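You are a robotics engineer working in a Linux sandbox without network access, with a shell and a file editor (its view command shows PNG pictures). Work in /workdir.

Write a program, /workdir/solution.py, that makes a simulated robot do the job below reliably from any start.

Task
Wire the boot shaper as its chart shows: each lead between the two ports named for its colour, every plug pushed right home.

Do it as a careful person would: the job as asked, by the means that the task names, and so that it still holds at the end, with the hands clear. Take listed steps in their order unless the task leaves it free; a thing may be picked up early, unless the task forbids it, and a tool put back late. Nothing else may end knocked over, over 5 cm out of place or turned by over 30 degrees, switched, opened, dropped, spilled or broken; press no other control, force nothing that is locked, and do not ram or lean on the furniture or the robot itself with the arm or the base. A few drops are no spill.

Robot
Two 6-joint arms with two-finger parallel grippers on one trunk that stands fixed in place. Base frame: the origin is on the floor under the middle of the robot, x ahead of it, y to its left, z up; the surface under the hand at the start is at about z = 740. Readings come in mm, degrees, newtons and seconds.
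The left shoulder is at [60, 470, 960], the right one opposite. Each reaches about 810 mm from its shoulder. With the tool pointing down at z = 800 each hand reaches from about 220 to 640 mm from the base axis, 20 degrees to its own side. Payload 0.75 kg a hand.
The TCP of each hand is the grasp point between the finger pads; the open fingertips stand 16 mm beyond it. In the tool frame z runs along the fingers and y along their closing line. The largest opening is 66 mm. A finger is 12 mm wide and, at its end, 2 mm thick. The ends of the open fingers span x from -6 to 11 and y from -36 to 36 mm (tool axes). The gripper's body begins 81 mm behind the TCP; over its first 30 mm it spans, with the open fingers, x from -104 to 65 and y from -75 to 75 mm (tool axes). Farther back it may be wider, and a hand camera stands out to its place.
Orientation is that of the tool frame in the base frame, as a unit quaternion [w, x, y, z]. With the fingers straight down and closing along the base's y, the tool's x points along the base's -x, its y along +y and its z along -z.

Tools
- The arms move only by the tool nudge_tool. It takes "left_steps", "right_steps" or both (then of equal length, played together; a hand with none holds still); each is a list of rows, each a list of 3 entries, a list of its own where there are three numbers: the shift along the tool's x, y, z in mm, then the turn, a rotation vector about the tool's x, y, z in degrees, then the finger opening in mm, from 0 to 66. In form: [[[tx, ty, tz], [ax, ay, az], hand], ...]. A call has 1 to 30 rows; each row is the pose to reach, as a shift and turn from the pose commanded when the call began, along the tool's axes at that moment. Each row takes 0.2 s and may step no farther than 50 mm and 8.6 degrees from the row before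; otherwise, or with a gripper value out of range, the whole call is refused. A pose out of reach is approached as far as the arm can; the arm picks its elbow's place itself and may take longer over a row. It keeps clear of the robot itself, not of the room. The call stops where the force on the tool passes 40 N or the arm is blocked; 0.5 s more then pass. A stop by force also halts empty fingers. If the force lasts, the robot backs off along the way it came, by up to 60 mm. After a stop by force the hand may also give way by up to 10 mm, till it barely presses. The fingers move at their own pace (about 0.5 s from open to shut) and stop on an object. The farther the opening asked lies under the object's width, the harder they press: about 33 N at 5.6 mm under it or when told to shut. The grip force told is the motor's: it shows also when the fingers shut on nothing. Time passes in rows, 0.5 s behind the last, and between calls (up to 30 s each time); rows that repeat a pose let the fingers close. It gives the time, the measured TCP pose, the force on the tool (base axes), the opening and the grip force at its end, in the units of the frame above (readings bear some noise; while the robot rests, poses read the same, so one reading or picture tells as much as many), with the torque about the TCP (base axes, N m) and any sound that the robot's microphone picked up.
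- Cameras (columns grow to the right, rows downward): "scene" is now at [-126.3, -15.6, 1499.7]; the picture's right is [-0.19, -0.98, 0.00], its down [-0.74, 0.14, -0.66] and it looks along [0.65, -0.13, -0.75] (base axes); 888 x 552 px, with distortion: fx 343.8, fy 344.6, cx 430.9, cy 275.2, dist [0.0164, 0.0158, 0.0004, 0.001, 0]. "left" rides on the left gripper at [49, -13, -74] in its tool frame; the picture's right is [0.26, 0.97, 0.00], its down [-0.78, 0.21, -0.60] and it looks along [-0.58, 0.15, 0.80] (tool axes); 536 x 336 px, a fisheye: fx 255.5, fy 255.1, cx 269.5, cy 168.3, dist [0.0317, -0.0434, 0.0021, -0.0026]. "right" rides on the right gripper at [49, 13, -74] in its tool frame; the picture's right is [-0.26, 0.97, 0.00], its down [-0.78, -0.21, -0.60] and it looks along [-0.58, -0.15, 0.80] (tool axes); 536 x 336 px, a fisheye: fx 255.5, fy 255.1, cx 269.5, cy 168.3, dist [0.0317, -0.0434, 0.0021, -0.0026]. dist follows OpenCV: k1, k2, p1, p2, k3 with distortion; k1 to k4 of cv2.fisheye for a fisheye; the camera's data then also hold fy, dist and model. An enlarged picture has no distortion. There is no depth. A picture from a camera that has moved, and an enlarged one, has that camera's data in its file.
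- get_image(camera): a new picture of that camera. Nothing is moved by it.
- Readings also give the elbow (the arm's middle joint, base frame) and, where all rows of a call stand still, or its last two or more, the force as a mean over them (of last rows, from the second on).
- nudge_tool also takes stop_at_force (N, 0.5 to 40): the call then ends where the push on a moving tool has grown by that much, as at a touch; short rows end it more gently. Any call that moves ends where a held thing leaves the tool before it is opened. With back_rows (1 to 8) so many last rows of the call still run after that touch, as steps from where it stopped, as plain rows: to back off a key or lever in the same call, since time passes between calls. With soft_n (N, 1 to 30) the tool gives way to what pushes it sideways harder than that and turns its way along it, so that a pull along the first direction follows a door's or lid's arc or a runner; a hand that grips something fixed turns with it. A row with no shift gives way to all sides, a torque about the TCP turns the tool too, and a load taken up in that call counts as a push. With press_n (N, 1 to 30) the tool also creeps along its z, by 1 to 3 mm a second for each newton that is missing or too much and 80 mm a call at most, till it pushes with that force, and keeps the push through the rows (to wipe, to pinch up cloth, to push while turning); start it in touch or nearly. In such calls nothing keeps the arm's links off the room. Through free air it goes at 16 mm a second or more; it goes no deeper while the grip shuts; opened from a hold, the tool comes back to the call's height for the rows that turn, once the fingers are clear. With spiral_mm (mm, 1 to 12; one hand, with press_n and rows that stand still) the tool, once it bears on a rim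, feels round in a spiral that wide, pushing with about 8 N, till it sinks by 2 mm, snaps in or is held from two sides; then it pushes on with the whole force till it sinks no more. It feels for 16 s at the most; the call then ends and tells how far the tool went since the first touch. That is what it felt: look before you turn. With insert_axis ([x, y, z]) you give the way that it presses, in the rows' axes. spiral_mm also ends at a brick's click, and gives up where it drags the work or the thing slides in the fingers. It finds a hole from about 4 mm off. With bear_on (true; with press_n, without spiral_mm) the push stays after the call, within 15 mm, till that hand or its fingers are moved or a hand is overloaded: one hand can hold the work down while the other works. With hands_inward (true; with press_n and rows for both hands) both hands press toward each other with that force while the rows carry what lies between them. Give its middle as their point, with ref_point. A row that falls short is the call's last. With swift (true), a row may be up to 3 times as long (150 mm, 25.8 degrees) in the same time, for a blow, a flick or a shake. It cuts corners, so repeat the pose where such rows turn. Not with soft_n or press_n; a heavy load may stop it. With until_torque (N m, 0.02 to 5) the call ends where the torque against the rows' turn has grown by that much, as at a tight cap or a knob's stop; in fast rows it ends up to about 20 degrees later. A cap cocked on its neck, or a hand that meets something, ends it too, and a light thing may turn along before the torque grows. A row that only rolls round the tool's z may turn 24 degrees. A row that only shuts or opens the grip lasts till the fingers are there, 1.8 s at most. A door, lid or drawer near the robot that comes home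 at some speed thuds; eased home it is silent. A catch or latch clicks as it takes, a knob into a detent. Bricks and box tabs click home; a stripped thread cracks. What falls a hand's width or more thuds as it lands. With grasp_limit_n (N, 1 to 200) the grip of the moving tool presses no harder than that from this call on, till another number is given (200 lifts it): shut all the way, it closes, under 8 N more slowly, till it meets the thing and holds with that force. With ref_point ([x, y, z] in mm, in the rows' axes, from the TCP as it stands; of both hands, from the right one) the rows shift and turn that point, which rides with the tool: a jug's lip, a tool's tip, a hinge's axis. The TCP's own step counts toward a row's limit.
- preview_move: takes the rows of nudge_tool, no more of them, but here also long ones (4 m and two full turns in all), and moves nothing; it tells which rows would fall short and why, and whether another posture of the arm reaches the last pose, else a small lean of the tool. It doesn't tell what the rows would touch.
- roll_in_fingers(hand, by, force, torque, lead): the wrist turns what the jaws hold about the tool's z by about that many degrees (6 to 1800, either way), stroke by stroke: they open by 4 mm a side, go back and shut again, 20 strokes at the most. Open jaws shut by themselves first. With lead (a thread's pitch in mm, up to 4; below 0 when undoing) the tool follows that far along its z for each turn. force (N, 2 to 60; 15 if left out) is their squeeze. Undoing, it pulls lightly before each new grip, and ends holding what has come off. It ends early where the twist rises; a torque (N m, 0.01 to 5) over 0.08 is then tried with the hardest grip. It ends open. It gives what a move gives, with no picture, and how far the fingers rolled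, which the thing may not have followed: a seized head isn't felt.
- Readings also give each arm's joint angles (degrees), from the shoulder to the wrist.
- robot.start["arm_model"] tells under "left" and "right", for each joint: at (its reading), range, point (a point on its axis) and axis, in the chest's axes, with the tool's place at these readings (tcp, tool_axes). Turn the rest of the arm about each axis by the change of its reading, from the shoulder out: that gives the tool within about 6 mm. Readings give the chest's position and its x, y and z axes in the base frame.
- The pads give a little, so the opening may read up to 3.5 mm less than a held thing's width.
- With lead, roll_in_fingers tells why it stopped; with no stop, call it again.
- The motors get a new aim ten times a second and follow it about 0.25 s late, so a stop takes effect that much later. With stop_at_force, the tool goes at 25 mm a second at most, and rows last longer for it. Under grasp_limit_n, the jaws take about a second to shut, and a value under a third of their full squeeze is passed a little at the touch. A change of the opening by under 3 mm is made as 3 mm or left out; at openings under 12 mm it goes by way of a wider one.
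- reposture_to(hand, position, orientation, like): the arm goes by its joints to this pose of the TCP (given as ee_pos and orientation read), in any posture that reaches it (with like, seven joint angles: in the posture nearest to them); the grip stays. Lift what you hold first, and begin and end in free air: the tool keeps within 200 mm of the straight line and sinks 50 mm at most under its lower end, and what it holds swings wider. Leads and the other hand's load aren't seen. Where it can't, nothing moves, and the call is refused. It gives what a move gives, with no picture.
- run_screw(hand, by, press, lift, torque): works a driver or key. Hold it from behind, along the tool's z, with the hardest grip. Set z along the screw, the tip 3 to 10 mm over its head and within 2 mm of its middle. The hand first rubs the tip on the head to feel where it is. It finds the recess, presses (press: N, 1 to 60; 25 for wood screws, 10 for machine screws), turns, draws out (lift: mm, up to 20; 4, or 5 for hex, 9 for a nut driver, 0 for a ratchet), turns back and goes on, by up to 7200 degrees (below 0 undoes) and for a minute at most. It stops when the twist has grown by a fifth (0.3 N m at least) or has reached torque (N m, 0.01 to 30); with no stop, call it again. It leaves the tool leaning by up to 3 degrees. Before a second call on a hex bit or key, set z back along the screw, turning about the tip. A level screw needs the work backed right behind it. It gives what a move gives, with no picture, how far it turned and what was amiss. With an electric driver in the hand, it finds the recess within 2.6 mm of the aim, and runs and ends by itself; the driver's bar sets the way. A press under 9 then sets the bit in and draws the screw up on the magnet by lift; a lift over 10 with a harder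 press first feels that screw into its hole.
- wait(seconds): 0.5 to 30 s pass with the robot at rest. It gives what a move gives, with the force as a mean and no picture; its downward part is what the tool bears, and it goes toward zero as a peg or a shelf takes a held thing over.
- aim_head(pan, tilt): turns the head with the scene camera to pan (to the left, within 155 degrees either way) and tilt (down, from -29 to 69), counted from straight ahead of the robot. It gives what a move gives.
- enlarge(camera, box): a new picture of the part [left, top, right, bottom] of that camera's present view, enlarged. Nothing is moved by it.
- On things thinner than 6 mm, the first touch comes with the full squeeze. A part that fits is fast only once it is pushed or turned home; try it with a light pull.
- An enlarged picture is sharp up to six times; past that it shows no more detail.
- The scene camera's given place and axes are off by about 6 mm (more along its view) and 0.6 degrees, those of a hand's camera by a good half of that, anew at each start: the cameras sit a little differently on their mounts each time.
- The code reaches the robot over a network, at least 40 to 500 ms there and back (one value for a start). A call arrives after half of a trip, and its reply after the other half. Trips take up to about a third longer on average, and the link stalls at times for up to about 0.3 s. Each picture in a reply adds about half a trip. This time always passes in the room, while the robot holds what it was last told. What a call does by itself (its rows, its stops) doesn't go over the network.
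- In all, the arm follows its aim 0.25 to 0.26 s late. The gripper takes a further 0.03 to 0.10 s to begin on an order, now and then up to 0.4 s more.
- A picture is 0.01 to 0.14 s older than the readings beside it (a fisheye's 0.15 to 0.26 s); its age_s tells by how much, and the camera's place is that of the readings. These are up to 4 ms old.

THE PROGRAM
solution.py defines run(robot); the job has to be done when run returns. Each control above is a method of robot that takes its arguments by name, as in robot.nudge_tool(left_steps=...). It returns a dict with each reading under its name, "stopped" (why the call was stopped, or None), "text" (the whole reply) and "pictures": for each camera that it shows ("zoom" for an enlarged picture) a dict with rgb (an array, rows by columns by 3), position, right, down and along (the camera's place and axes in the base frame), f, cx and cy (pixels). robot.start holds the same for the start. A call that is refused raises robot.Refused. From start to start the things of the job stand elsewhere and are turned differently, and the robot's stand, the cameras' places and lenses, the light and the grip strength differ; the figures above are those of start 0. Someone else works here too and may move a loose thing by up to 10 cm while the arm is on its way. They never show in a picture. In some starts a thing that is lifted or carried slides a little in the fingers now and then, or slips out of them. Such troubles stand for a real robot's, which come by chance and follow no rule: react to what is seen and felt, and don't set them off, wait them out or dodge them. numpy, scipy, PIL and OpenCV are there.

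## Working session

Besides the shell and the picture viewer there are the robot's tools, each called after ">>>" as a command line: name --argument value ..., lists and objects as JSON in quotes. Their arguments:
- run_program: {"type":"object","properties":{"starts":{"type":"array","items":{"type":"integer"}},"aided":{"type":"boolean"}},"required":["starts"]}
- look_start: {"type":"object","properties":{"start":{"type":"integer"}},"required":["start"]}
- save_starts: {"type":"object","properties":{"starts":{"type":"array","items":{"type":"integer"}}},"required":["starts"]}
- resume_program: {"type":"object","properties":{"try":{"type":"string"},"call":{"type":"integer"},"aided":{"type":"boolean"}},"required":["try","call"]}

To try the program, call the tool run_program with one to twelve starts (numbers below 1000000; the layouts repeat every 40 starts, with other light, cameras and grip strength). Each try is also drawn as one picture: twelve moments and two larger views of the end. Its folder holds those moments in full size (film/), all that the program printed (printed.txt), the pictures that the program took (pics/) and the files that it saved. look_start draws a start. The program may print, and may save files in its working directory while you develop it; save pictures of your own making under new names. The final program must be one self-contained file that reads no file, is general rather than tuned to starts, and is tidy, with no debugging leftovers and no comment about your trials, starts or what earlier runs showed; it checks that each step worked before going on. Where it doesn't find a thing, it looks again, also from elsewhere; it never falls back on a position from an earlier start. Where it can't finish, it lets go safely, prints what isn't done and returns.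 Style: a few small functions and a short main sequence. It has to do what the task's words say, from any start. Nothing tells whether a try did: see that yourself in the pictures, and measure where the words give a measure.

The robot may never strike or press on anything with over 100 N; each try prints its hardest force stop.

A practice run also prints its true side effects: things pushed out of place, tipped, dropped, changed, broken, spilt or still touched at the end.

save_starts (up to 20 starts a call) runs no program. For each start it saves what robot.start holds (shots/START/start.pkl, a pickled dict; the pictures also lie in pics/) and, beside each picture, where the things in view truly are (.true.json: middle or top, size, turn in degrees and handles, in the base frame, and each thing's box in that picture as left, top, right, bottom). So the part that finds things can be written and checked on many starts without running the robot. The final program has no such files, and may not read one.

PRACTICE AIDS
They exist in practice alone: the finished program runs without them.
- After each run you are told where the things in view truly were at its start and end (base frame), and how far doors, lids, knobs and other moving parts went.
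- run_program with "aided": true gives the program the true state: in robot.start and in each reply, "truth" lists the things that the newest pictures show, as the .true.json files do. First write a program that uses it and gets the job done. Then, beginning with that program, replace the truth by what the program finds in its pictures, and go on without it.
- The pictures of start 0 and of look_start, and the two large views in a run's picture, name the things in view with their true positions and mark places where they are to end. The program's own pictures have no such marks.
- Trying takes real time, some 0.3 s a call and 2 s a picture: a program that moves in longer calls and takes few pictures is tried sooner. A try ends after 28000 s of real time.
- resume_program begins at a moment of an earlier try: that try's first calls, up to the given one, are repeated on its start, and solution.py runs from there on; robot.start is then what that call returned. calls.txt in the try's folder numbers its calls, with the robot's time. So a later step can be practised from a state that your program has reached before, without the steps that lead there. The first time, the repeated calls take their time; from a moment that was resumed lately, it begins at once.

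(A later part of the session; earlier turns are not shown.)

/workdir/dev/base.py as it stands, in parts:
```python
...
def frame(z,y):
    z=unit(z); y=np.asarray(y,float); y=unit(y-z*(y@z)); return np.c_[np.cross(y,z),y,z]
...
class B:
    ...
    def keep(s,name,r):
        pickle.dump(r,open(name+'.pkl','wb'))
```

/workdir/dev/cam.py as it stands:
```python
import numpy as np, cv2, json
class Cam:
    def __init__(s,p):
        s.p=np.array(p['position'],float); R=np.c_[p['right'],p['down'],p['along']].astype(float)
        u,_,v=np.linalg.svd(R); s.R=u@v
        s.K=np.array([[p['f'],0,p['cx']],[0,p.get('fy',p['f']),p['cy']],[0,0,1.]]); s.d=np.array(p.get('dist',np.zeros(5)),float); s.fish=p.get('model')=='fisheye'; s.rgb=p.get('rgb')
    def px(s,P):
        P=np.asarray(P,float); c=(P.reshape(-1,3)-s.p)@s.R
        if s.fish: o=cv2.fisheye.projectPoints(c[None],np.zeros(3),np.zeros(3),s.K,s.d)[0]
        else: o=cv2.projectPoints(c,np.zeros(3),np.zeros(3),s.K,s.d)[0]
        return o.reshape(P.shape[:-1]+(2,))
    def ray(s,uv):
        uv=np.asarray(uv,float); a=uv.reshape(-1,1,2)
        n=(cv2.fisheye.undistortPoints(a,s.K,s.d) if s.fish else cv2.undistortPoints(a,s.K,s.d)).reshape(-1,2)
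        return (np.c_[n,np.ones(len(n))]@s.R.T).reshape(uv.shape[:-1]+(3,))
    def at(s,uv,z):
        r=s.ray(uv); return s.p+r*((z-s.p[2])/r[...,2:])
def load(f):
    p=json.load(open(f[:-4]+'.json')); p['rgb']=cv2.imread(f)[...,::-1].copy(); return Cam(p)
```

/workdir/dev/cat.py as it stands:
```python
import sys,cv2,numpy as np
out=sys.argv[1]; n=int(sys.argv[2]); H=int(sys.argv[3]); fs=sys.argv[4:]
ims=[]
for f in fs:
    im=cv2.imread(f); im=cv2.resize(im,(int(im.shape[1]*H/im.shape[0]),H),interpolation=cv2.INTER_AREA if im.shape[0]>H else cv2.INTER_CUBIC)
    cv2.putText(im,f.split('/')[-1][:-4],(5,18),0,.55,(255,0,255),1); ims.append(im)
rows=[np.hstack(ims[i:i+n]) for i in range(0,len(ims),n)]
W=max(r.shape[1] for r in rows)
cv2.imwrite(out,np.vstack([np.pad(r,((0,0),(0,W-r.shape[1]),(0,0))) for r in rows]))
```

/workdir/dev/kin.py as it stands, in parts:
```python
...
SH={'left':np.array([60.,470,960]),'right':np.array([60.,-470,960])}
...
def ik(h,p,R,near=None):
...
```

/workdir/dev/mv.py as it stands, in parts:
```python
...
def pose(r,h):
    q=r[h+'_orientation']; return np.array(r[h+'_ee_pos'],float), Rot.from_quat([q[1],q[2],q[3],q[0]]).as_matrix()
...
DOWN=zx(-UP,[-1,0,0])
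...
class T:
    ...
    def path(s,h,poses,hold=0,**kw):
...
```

View /workdir/tmp/a.png

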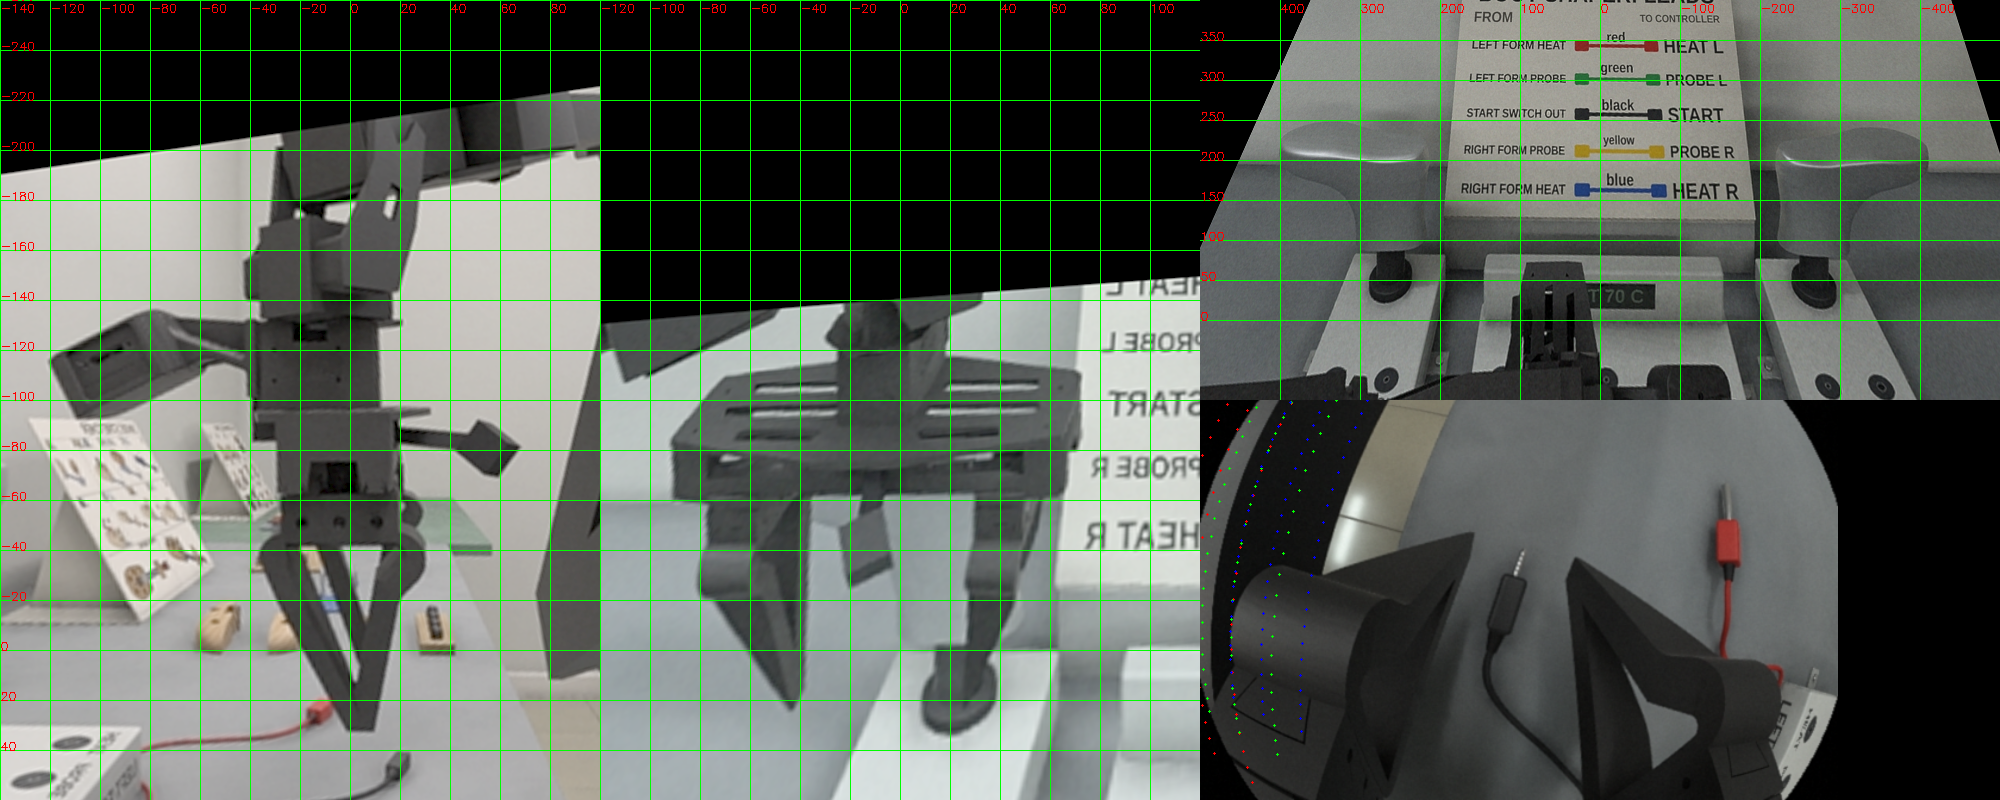

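```bash
cd /workdir && cat > dev/t4.py <<'E'
import sys,pickle; sys.path.insert(0,'dev')
from cam import *
out=[]
for n,uv,tip in (('43d',(281,352),(330,155)),('27d',(266,362),(305,240))):
    r=pickle.load(open(f'runs/006_start0/{n}.pkl','rb')); c=Cam(r['pictures']['zoom']); z=747.5 if n[0]=='4' else 746
    o=c.at(uv,z); u=c.at(tip,z)-o; u/=np.linalg.norm(u); v=np.cross([0,0,1],u); print(c.K[0],c.rgb.shape,c.p-o)
    S,T=np.meshgrid(np.arange(-32,50,.06),np.arange(-12,12,.06))
    q=c.px(o+S[...,None]*u+T[...,None]*v).astype(np.float32); im=cv2.remap(c.rgb,q[...,0],q[...,1],cv2.INTER_CUBIC)[...,::-1]; im=(255*(im/255.)**.7).astype(np.uint8)
    for s in range(-30,50,2): cv2.line(im,(int((s+32)/.06),0),(int((s+32)/.06),30 if s%10 else 60),(0,255,0),1)
    for s in range(-12,12,2): cv2.line(im,(0,int((s+12)/.06)),(30,int((s+12)/.06)),(0,255,0),1)
    out.append(im)
cv2.imwrite('tmp/a.png',np.vstack(out))
# finger tips across starts
ims=[]
for s in range(8):
    ims.append(cv2.resize(cv2.imread(f'shots/{s}/pics/000_left.png')[80:190,160:380],None,fx=1.55,fy=1.55))
cv2.imwrite('tmp/a.png',np.vstack(out+[np.pad(np.hstack(ims[i:i+4]),((0,0),(0,out[0].shape[1]-4*ims[0].shape[1]),(0,0))) for i in (0,4)]))
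E
python3 dev/t4.py
cat > dev/fr3.py <<'E'
import pickle,sys; sys.path.insert(0,'dev')
from kin import *; from base import pose,DOWN
np.set_printoptions(precision=2,suppress=True,linewidth=170)
def joints(r,h):
    a=np.array(r[h+'_joint angles'])[[0,1,3,4,5,6]]
    return a*([-1,1,1,-1,1,-1] if h=='left' else 1)
for s in (0,1):
  L=pickle.load(open(f'runs/005_start{s}/log.pkl','rb')); st=pickle.load(open(f'shots/{s}/start.pkl','rb'))
  for H in SH:
    p0,R0=pose(st,H); C=[];Q=[]; A=R0@DOWN.T
    for h,ps,r in L:
        if h!=H or len(ps)>1: continue
        p,R=ps[-1]; C.append(np.degrees(ik(h,p0+A@(p-p0),A@R))); Q.append(joints(r,h))
    C=np.array(C);Q=np.array(Q); res=[]
    for j in range(6):
        best=(9,)
        for d in np.arange(0,1.5,.025):
            x=C[0,j];X=[]
            for c in C[:,j]: x=np.clip(x,c-d,c+d); X.append(x)
            e=(Q[:,j]-X)[15:]; best=min(best,(e.std(),d,e.mean()))
        res.append('d%.2f off%.2f sd%.2f'%(best[1],best[2],best[0]))
    print(s,H,' | '.join(res))
E
python3 dev/fr3.py
```

```text
[463.2   0.  266.5] (536, 536, 3) [-19.16150023  -0.75045498  97.3       ]
[463.2   0.  266.5] (536, 536, 3) [-16.37812167   6.88252481  98.2       ]
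0 left d0.08 off-0.05 sd0.09 | d1.05 off-0.08 sd0.06 | d0.20 off-0.08 sd0.19 | d0.30 off-0.40 sd0.53 | d0.12 off-0.21 sd0.16 | d0.05 off0.25 sd0.51
0 right d0.12 off-0.17 sd0.11 | d1.12 off0.35 sd0.11 | d0.18 off-0.05 sd0.18 | d0.05 off0.16 sd0.67 | d0.10 off-0.17 sd0.18 | d0.12 off-0.21 sd0.64
1 left d0.00 off0.00 sd0.10 | d1.20 off0.39 sd0.08 | d0.20 off-0.24 sd0.18 | d0.08 off-0.63 sd0.52 | d0.20 off-0.14 sd0.18 | d0.00 off0.55 sd0.47
1 right d0.12 off-0.16 sd0.09 | d1.05 off0.19 sd0.15 | d0.23 off-0.07 sd0.14 | d0.03 off0.13 sd0.65 | d0.12 off-0.37 sd0.15 | d0.05 off0.13 sd0.63
```

View /workdir/tmp/a.png

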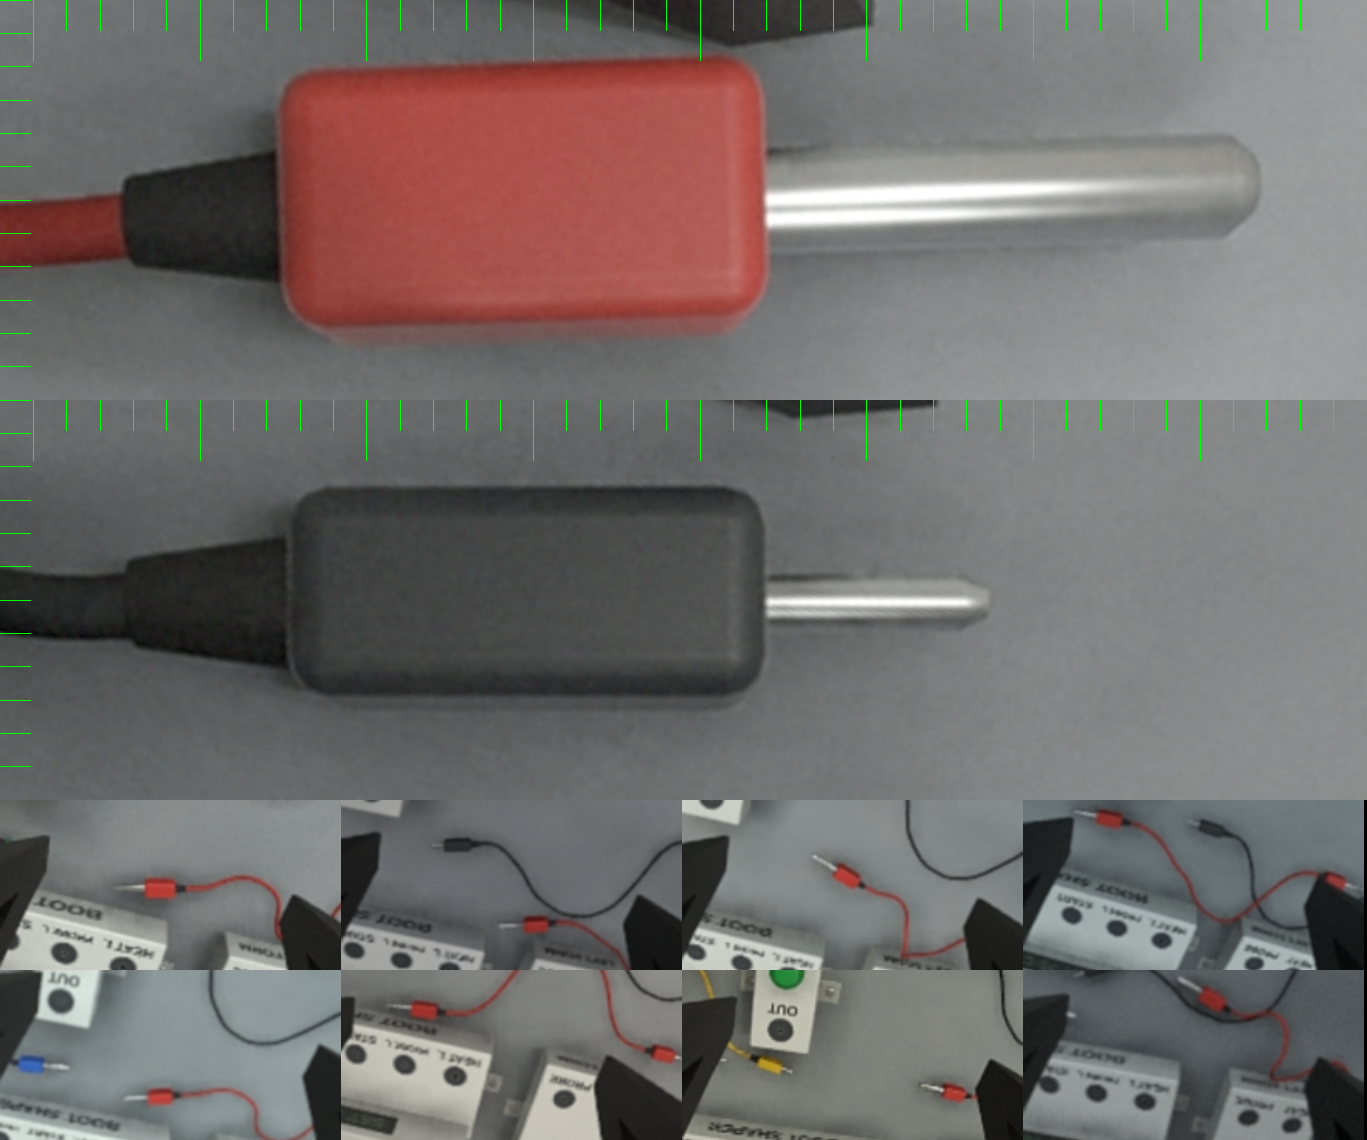

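```bash
mkdir -p /workdir/src && cd /workdir
cat > src/10_geometry.py <<'E'
"""Wires the boot shaper: five leads, ten plugs, each pushed home in the port that the chart names.

Lengths are in mm. The rig's frame has its origin on the bench under the controller's START port.
A plug's frame has its origin in the middle of its body, x along the pin and z out of its upper face.
"""
from itertools import product

import cv2
import numpy as np
from scipy import ndimage
from scipy.spatial.transform import Rotation

BENCH = 740.0
DECK = 41.0
UP = np.array([0.0, 0.0, 1.0])
HANDS = ("left", "right")

PORTS = {"LEFT FORM HEAT": (-3, 293), "LEFT FORM PROBE": (-3, 237), "HEAT L": (0, 113), "PROBE L": (0, 56.5),
         "START": (0, 0), "PROBE R": (0, -56.5), "HEAT R": (0, -113), "RIGHT FORM PROBE": (-3, -237),
         "RIGHT FORM HEAT": (-3, -293), "START SWITCH OUT": (-190, 0)}
CHART = {"red": ("LEFT FORM HEAT", "HEAT L"), "green": ("LEFT FORM PROBE", "PROBE L"),
         "black": ("START SWITCH OUT", "START"), "yellow": ("RIGHT FORM PROBE", "PROBE R"),
         "blue": ("RIGHT FORM HEAT", "HEAT R")}
WIDTH = {"red": 15.0, "blue": 15.0, "green": 12.0, "yellow": 12.0, "black": 12.0}
PIN = {"red": 30.0, "blue": 30.0, "green": 14.0, "yellow": 14.0, "black": 14.0}
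HALF_BODY = 14.0
DISC_RADIUS = 12.5


# ---------------------------------------------------------------- geometry

def unit(v):
    return np.asarray(v, float) / np.linalg.norm(v)


def turn(vector):
    """Rotation matrix of a rotation vector in degrees."""
    return Rotation.from_rotvec(np.asarray(vector, float), degrees=True).as_matrix()


def turn_vector(R):
    return Rotation.from_matrix(R).as_rotvec(degrees=True)


def angle(a, b):
    return np.degrees(np.arccos(np.clip(unit(a) @ unit(b), -1, 1)))


def heading(degrees):
    return np.array([np.cos(np.radians(degrees)), np.sin(np.radians(degrees)), 0.0])


def axes(x, z):
    """The frame with this x axis whose z axis comes nearest to z."""
    x = unit(x)
    y = unit(np.cross(z, x))
    return np.column_stack([x, y, np.cross(x, y)])


class Pose:
    def __init__(self, p=(0, 0, 0), R=np.eye(3)):
        self.p, self.R = np.array(p, float), np.array(R, float)

    def __call__(self, points):
        return self.p + np.asarray(points, float) @ self.R.T

    def __matmul__(self, other):
        return Pose(self(other.p), self.R @ other.R)

    @property
    def inv(self):
        return Pose(-self.p @ self.R, self.R.T)

    def shifted(self, by):
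        return Pose(self.p + by, self.R)


E
cat > src/20_fit.py <<'E'
# ---------------------------------------------------------------- pictures and outline fitting

class View:
    """A picture with its camera."""

    def __init__(self, picture):
        u, _, v = np.linalg.svd(np.column_stack([picture["right"], picture["down"], picture["along"]]))
        self.pose = Pose(picture["position"], u @ v)
        self.rgb = np.asarray(picture["rgb"], np.float32)
        self.f = np.array([picture["f"], picture.get("fy", picture["f"])])
        self.centre = np.array([picture["cx"], picture["cy"]])
        self.dist = np.asarray(picture.get("dist", np.zeros(5)), float)
        self.fisheye = picture.get("model") == "fisheye"

    def project(self, points):
        c = self.pose.inv(points)
        k = self.dist
        if self.fisheye:
            r = np.hypot(c[..., 0], c[..., 1]) + 1e-9
            a = np.minimum(np.arctan2(r, c[..., 2]), 1.5)
            xy = c[..., :2] * (a * np.polyval(np.r_[k[3::-1], 1], a * a) / r)[..., None]
        else:
            xy = c[..., :2] / np.maximum(c[..., 2:], 1e-3)
            x, y = xy[..., 0], xy[..., 1]
            r2 = x * x + y * y
            tangential = np.stack([2 * k[2] * x * y + k[3] * (r2 + 2 * x * x), k[2] * (r2 + 2 * y * y) + 2 * k[3] * x * y], -1)
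            xy = xy * np.polyval([k[4], k[1], k[0], 1], r2)[..., None] + tangential
        return xy * self.f + self.centre

    def shows(self, uv, margin=1):
        size = np.array(self.rgb.shape[1::-1])
        return np.all((uv >= margin) & (uv <= size - 1 - margin), -1)

    def sample(self, uv):
        uv = np.clip(uv, -10, 5000).astype(np.float32)
        return cv2.remap(self.rgb, uv[..., 0], uv[..., 1], cv2.INTER_CUBIC, borderMode=cv2.BORDER_REPLICATE).clip(0, 255)


def tint(rgb, colour):
    """How much of this colour the pixels have, in grey levels."""
    r, g, b = np.moveaxis(rgb, -1, 0)
    return {"red": r - np.maximum(g, b) - np.maximum(g - b, 0), "green": g - np.maximum(r, b),
            "blue": b - np.maximum(r, g), "yellow": np.minimum(r, g) - b, "black": -(r + g + b) / 3}[colour]


def lathe(*profile):
    a = np.linspace(0, 2 * np.pi, 32, endpoint=False)
    return np.array([(x, r * np.cos(t), r * np.sin(t)) for x, r in profile for t in a])


def plug_shape(colour):
    """Convex parts of a plug, each with the colour that tells it from its ground (None for metal)."""
    corner, half, tip = 2.5, WIDTH[colour] / 2, HALF_BODY + PIN[colour]
    ball = np.array([unit(v) for v in product((0, 0.3, 0.6, 1), repeat=3) if max(v) == 1]) * corner
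    body = np.vstack([(ball + np.array([HALF_BODY, half, half]) - corner) * s for s in product((-1, 1), repeat=3)])
    radius, blunt = (3.15, 1.7) if PIN[colour] > 20 else (1.7, 0.7)
    return [(body, colour), (lathe((HALF_BODY, radius), (tip - 2, radius), (tip, blunt)), None),
            (lathe((-HALF_BODY, 4.0), (-HALF_BODY - 10, 2.6)), "black")]


def finger_shape(gap, length=30.0):
    """The last stretch of both fingers in the tool's frame."""
    wedge = [(s * (6 + FLARE * d), y, 16 - d) for s in (-1, 1) for d in (0, length) for y in (0, 2 + SWELL * d)]
    return [((np.array(wedge) + [0, gap / 2, 0]) * [1, s, 1], "black") for s in (-1, 1)]


FLARE, SWELL = 0.36, 0.6
DISC = [(lathe((0, DISC_RADIUS), (0, DISC_RADIUS))[:32] @ turn([0, 90, 0]).T, "black")]


def hull(view, points):
    uv = view.project(points).astype(np.float32)
    order = cv2.convexHull(uv, clockwise=False, returnPoints=False).ravel()
    return order, uv[order]


def outline(view, shape, pose, hiding=()):
    """Points on the shape's visible outline (shape's frame), their normals in the picture and their parts."""
    hulls = [hull(view, pose(part)) for part, _ in shape]
    covers = [uv for _, uv in hulls] + [hull(view, part)[1] for part in hiding]
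    rows = []
    for k, (order, uv) in enumerate(hulls):
        corners = shape[k][0][np.r_[order, order[0]]]
        sides = np.roll(uv, -1, 0) - uv
        length = np.linalg.norm(sides, axis=1) + 1e-9
        ends = np.r_[0, np.cumsum(length)]
        for s in np.linspace(0, ends[-1], 110, endpoint=False):
            i = np.searchsorted(ends, s, side="right") - 1
            t = (s - ends[i]) / length[i]
            at = uv[i] + t * sides[i]
            if all(cv2.pointPolygonTest(c, (float(at[0]), float(at[1])), True) < -1.5 for j, c in enumerate(covers) if j != k):
                rows.append(np.r_[corners[i] + t * (corners[i + 1] - corners[i]), sides[i, ::-1] * [1, -1] / length[i], k])
    rows = np.array(rows).reshape(-1, 6)
    rows = rows[view.shows(view.project(pose(rows[:, :3])), 3)]
    return rows[:, :3], rows[:, 3:5], rows[:, 5].astype(int)


def edge_profiles(view, uv, normals, colours, offsets):
    """Edge strength, 0 to 1, along each normal."""
    along = normals[:, ::-1] * [1, -1]
    line = uv[:, None] + offsets[:, None] * normals[:, None]
    rgb = sum(view.sample(line + s * along[:, None]) for s in (-1.5, 0, 1.5)) / 3
    level = ndimage.gaussian_filter1d(rgb.max(2), 4, axis=1) + 25
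    slope = np.zeros(line.shape[:2])
    for colour in set(colours):
        rows = np.array([c == colour for c in colours])
        fall = -ndimage.gaussian_filter1d(tint(rgb[rows], colour or "black"), 1.6, axis=1, order=1)
        slope[rows] = np.maximum(fall, 0) if colour else np.abs(fall)
    slope /= level
    return slope / (ndimage.maximum_filter1d(slope, 9, axis=1) + 0.008)


def moved(pose, step):
    return pose @ Pose(step[:3], turn(step[3:]))


def fit(view, shape, guess, spread, hiding=(), keep=None):
    """Moves the shape, within about spread (shifts and turns in its frame), onto the picture's edges.

    Returns its pose and, for each part, the share of its outline that lies on an edge.
    """
    spread = np.asarray(spread, float)
    state, shares = np.zeros(6), np.zeros(len(shape))
    random = np.random.default_rng(0)
    for starts, reach, blurs in ((150, 70, (8, 5, 3, 2, 1.2)), (20, 16, (3, 2, 1.2)), (1, 8, (1.2, 0.8))):
        pose = moved(guess, state * spread)
        points, normals, parts = outline(view, shape, pose, hiding)
        if keep is not None:
            kept = keep(points)
            points, normals, parts = points[kept], normals[kept], parts[kept]
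        if len(points) < 12:
            return guess, np.zeros(len(shape))
        uv = view.project(pose(points))
        J = np.column_stack([((view.project(moved(guess, (state + 0.01 * e) * spread)(points)) - uv) * normals).sum(1) * 100
                             for e in np.eye(6)])
        offsets = np.arange(-reach, reach + 0.1, 0.5)
        strength = edge_profiles(view, uv, normals, [shape[k][1] for k in parts], offsets)
        index = np.arange(len(points))
        steps = random.normal(size=(starts, 6)) * random.random((starts, 1)) * (1.3 if reach > 20 else 0.2)
        steps[0] = 0

        def cell(steps):
            return np.clip(np.round((steps @ J.T + reach) * 2).astype(int), 0, len(offsets) - 1)

        for blur in blurs:
            mass = ndimage.gaussian_filter1d(strength ** 3, 2 * blur, axis=1, mode="constant") + 1e-6
            aim = ndimage.gaussian_filter1d(strength ** 3 * offsets, 2 * blur, axis=1, mode="constant") / mass
            for _ in range(5):
                at = cell(steps)
                weight = mass[index, at] / blur
                normal = np.einsum("sk,ki,kj->sij", weight, J, J, optimize=True) + np.eye(6)
                steps = np.linalg.solve(normal, ((weight * aim[index, at]) @ J - state)[..., None])[..., 0]
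        found = ndimage.maximum_filter1d(strength, 3, axis=1)[index, cell(steps)]
        best = np.argmax((found ** 2).sum(1) - 1.5 * ((state + steps) ** 2).sum(1))
        state = state + steps[best]
        shares = np.array([(found[best][parts == k] > 0.5).sum() / max((parts == k).sum(), 1) for k in range(len(shape))])
    return moved(guess, state * spread), shares


E
cat > dev/viz.py <<'E'
import glob,pickle,json
for _f in sorted(glob.glob('/workdir/src/[1-8]*.py')): exec(compile(open(_f).read(),_f,'exec'))
np.set_printoptions(precision=2,suppress=True,linewidth=170)
def loadv(f):
    if f.endswith('.pkl'): return View(list(pickle.load(open(f,'rb'))['pictures'].values())[0])
    p=json.load(open(f[:-4]+'.json')); p['rgb']=cv2.imread(f)[...,::-1]; return View(p)
def draw(v,items,scale=2,gamma=.6,im=None):
    if im is None: im=cv2.resize((255*(v.rgb[...,::-1]/255)**gamma).astype(np.uint8),None,fx=scale,fy=scale,interpolation=cv2.INTER_CUBIC)
    for shape,pose,hid,col in items:
        P,n,k=outline(v,shape,pose,hid)
        for q in (v.project(pose(P))+.5)*scale-.5: cv2.circle(im,(int(q[0]*16),int(q[1]*16)),16,col,-1,cv2.LINE_AA,4)
    return im
def grid(ims,n,out,H=None):
    if H: ims=[cv2.resize(i,(int(i.shape[1]*H/i.shape[0]),H),interpolation=cv2.INTER_AREA) for i in ims]
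    h=max(i.shape[0] for i in ims); ims=[np.pad(i,((0,h-i.shape[0]),(0,0),(0,0))) for i in ims]
    rows=[np.hstack(ims[i:i+n]) for i in range(0,len(ims),n)]; W=max(r.shape[1] for r in rows)
    cv2.imwrite(out,np.vstack([np.pad(r,((0,0),(0,W-r.shape[1]),(0,0))) for r in rows]))
def tool(r,h):
    q=r[h+'_orientation']; return Pose(r[h+'_ee_pos'],Rotation.from_quat([q[1],q[2],q[3],q[0]]).as_matrix())
E
cat > dev/t5.py <<'E'
exec(open('dev/viz.py').read())
import time
ims=[]
for FLARE,SWELL in [(.36,.6),(.3,.6),(.42,.6),(.36,.5),(.36,.7),(.36,.8)]:
  O=[];S=[]
  for s in range(12):
    r=pickle.load(open(f'shots/{s}/start.pkl','rb'))
    for h in HANDS:
        v=View(r['pictures'][h]); T=tool(r,h)
        p,sh=fit(v,finger_shape(66),T,[3,3,3,.3,.3,.3],keep=lambda P:P[:,2]>-12)
        O.append((T.inv@p).p); S.append(sh)
        if len(ims)<4: print((T.inv@v.pose).p); ims.append(draw(v,[(finger_shape(66),p,(),(0,255,0))],3)[200:750,300:1300])
  O=np.array(O); print(FLARE,SWELL,np.mean(S,0),np.min(S),O[::2].mean(0),O[1::2].mean(0),O.std(0))
grid(ims,2,'tmp/a.png')
E
time python3 dev/t5.py
```

```text
[ 48.51 -13.86 -73.86]
[ 48.72  12.75 -73.99]
[ 49.42 -13.55 -73.99]
[ 48.72  13.06 -73.94]
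0.36 0.6 [0.37 0.34] 0.20689655172413793 [ 0.62 -1.12 -1.75] [ 1.29 -0.73 -1.12] [2.65 2.85 2.59]
0.3 0.6 [0.45 0.42] 0.18333333333333332 [ 2.32  0.12 -3.63] [ 1.77 -0.84 -3.19] [2.25 2.83 3.08]
0.42 0.6 [0.35 0.33] 0.18333333333333332 [ 1.88 -1.42 -1.69] [ 2.4  -0.79 -1.87] [2.73 2.14 3.15]
0.36 0.5 [0.37 0.34] 0.1896551724137931 [ 0.93 -1.13 -1.55] [ 1.59 -0.7  -0.79] [2.54 2.82 2.6 ]
0.36 0.7 [0.37 0.33] 0.1864406779661017 [ 1.17 -1.01 -1.61] [ 1.21 -0.71 -1.26] [2.99 2.9  2.22]
0.36 0.8 [0.35 0.33] 0.15254237288135594 [ 1.13 -1.02 -1.79] [ 0.61 -0.79 -2.12] [2.73 2.91 2.27]
real	0m10.145s
user	0m9.725s
sys	0m0.265s
```

View /workdir/tmp/a.png

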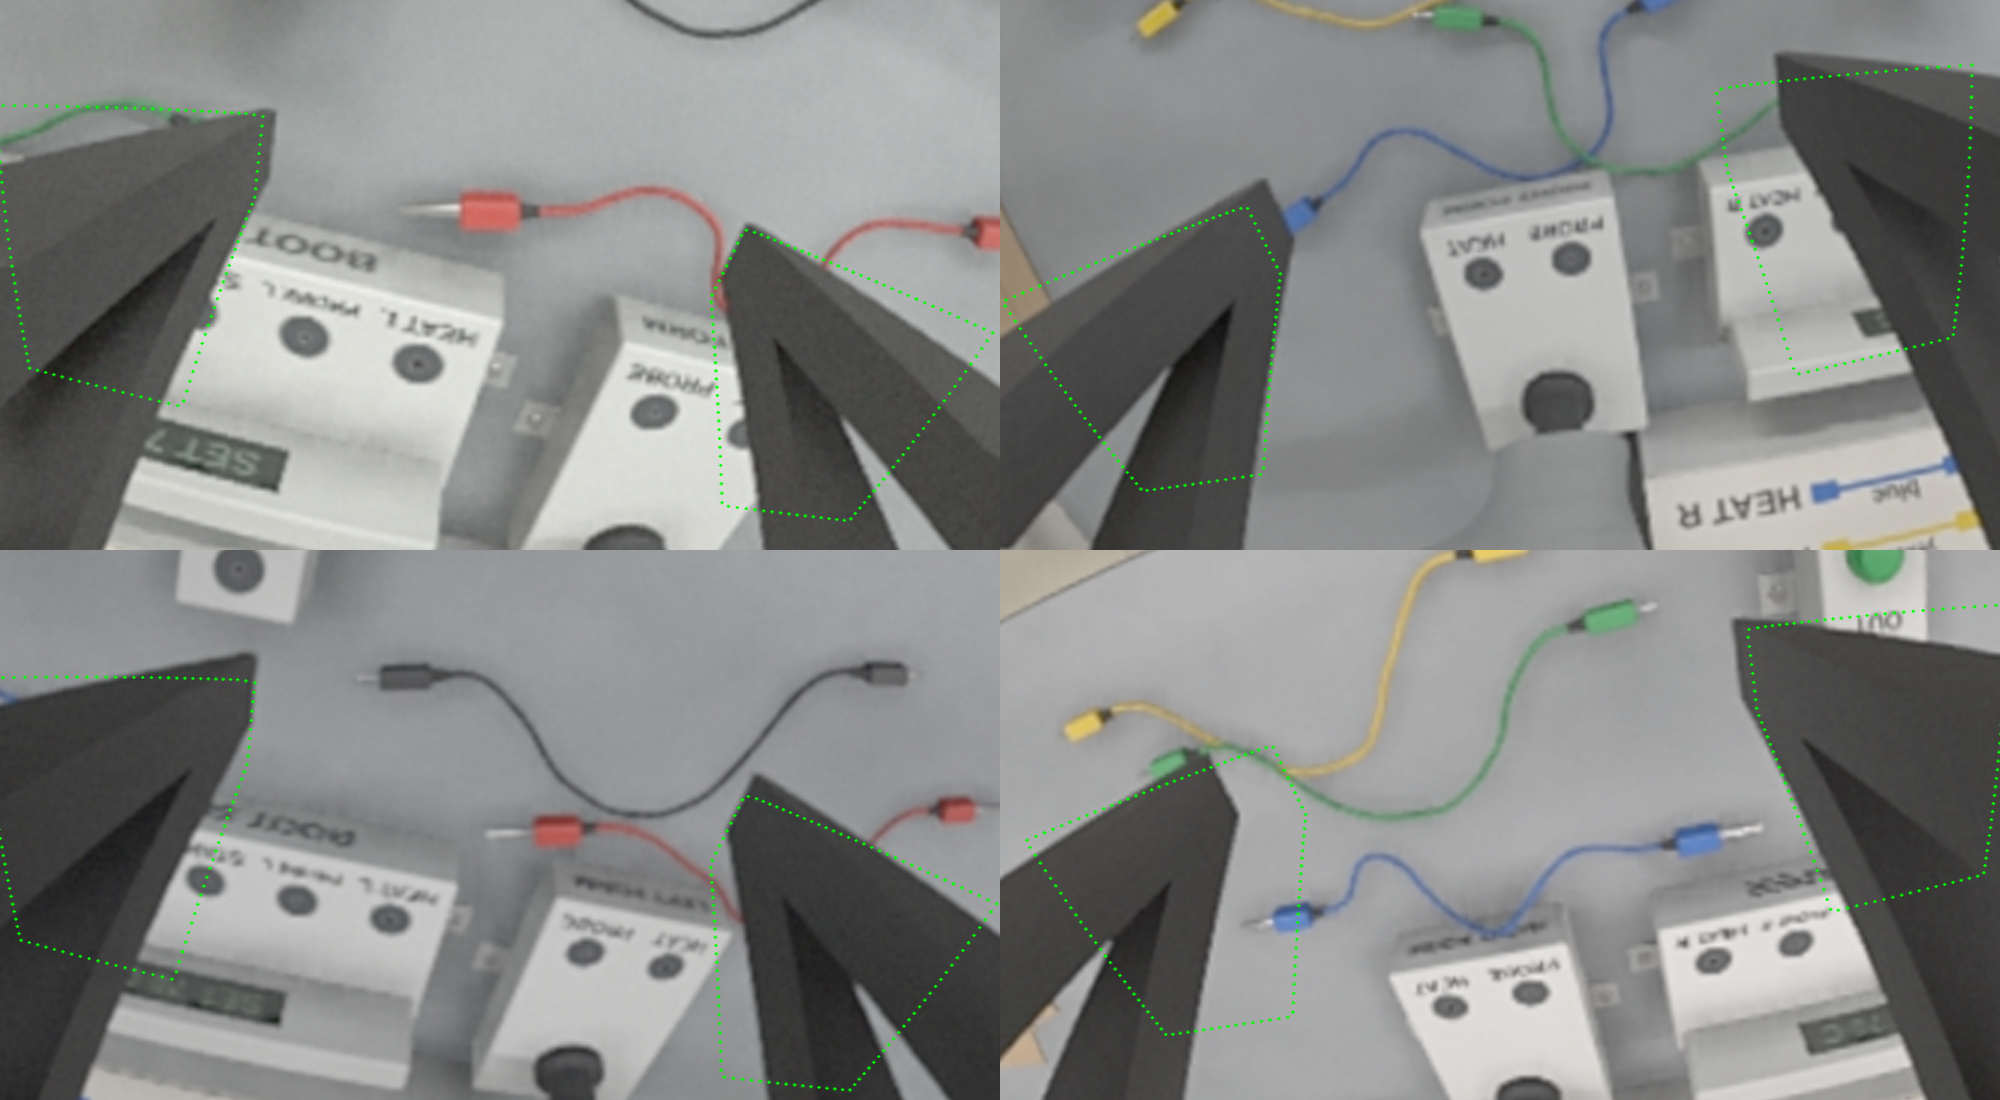

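```bash
cd /workdir && cat > dev/t6.py <<'E'
exec(open('dev/viz.py').read())
from scipy.optimize import least_squares
st=pickle.load(open('shots/0/start.pkl','rb')); mount=tool(st,'left').inv@View(st['pictures']['left']).pose
data=[(loadv('runs/004_start0/l2.pkl'),66),(loadv('runs/006_start0/43b.pkl'),35),(loadv('runs/006_start0/27c.pkl'),35),(loadv('runs/004_start0/l1.pkl'),66)]
def shp(a,gap,L=30):
    w,y0,t,fi,si,fo,so=a
    W=[(s*(w+(fi if o==0 else fo)*d),y0+(si*d if o==0 else t+so*d),16-d) for s in(-1,1) for d in(0,L) for o in(0,1)]
    return [((np.array(W)+[0,gap/2,0])*[1,s,1],'black') for s in(-1,1)]
# dark-region contours near the tips
C=[]
for v,g in data:
    gr=cv2.GaussianBlur(v.rgb.mean(2),(0,0),.7); big=cv2.resize(gr,None,fx=4,fy=4,interpolation=cv2.INTER_CUBIC)
    m=(big<78).astype(np.uint8); T=v.pose@mount.inv; pts=[]
    for s in(-1,1):
        tip=v.project(T([0,s*g/2,16])); seed=((v.project(T([5,s*(g/2+4),8]))+.5)*4).astype(int)
        n,lab=cv2.connectedComponents(m); c=cv2.findContours((lab==lab[seed[1],seed[0]]).astype(np.uint8),cv2.RETR_EXTERNAL,cv2.CHAIN_APPROX_NONE)[0][0][:,0]
        c=(c+.5)/4-.5; c=c[(np.linalg.norm(c-tip,axis=1)<v.f[0]*.2)&v.shows(c,3)]; pts.append(c[::8])
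    C.append(pts)
def res(x):
    out=[]
    for (v,g),pts in zip(data,C):
        T=v.pose@mount.inv@Pose(x[7:10])
        for (part,_),c in zip(shp(x[:7],g,35),pts):
            dense=np.vstack([part[i]+(part[j]-part[i])*np.linspace(0,1,8)[:,None] for i in range(8) for j in range(i)]) if 0 else part
            uv=v.project(T(dense)); o=cv2.convexHull(uv.astype(np.float32),returnPoints=False).ravel(); H=uv[o]; e=np.roll(H,-1,0)-H; n=e[:,::-1]*[1,-1]/np.linalg.norm(e,axis=1)[:,None]
            out.append(((c[:,None]-H)*n).sum(2).max(1))
    return np.r_[np.concatenate(out),(x[5]-x[3])*3,x[7:10]*.1]
data=data[:3];C=C[:3]
r=least_squares(res,[6,0,2,.33,.1,.33,.55,0,0,0],loss='soft_l1',f_scale=.5); print(r.x,np.abs(r.fun).mean())
grid([draw(v,[(shp(r.x[:7],g),v.pose@mount.inv@Pose(r.x[7:]),(),(0,255,0))],1) for v,g in data],3,'tmp/a.png')
O=[];S=[]
for s in range(40):
    st=pickle.load(open(f'shots/{s}/start.pkl','rb'))
    for h in HANDS:
        v=View(st['pictures'][h]); T=tool(st,h)
        p,sh=fit(v,shp(r.x[:7],66),T,[3,3,3,.3,.3,.3],keep=lambda P:P[:,2]>-12); O.append((T.inv@p).p); S.append(sh)
O=np.array(O); print(np.mean(S,0),np.sort(np.min(S,1))[:10],O[::2].mean(0),O[1::2].mean(0),O.std(0),O[0])
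E
time python3 dev/t6.py
```

```text
[ 4.88 -1.21  2.01  0.31  0.07  0.18  0.5   2.29 -1.06 -1.72] 11.214117772789256
[0.99 0.97] [0.24 0.27 0.38 0.45 0.94 0.95 0.96 0.97 0.97 0.97] [ 5.06 -1.26 -3.33] [ 4.94  0.88 -3.43] [2.58 2.45 3.12] [ 2.57 -1.51 -2.5 ]
real	0m6.726s
user	0m6.373s
sys	0m0.350s
```

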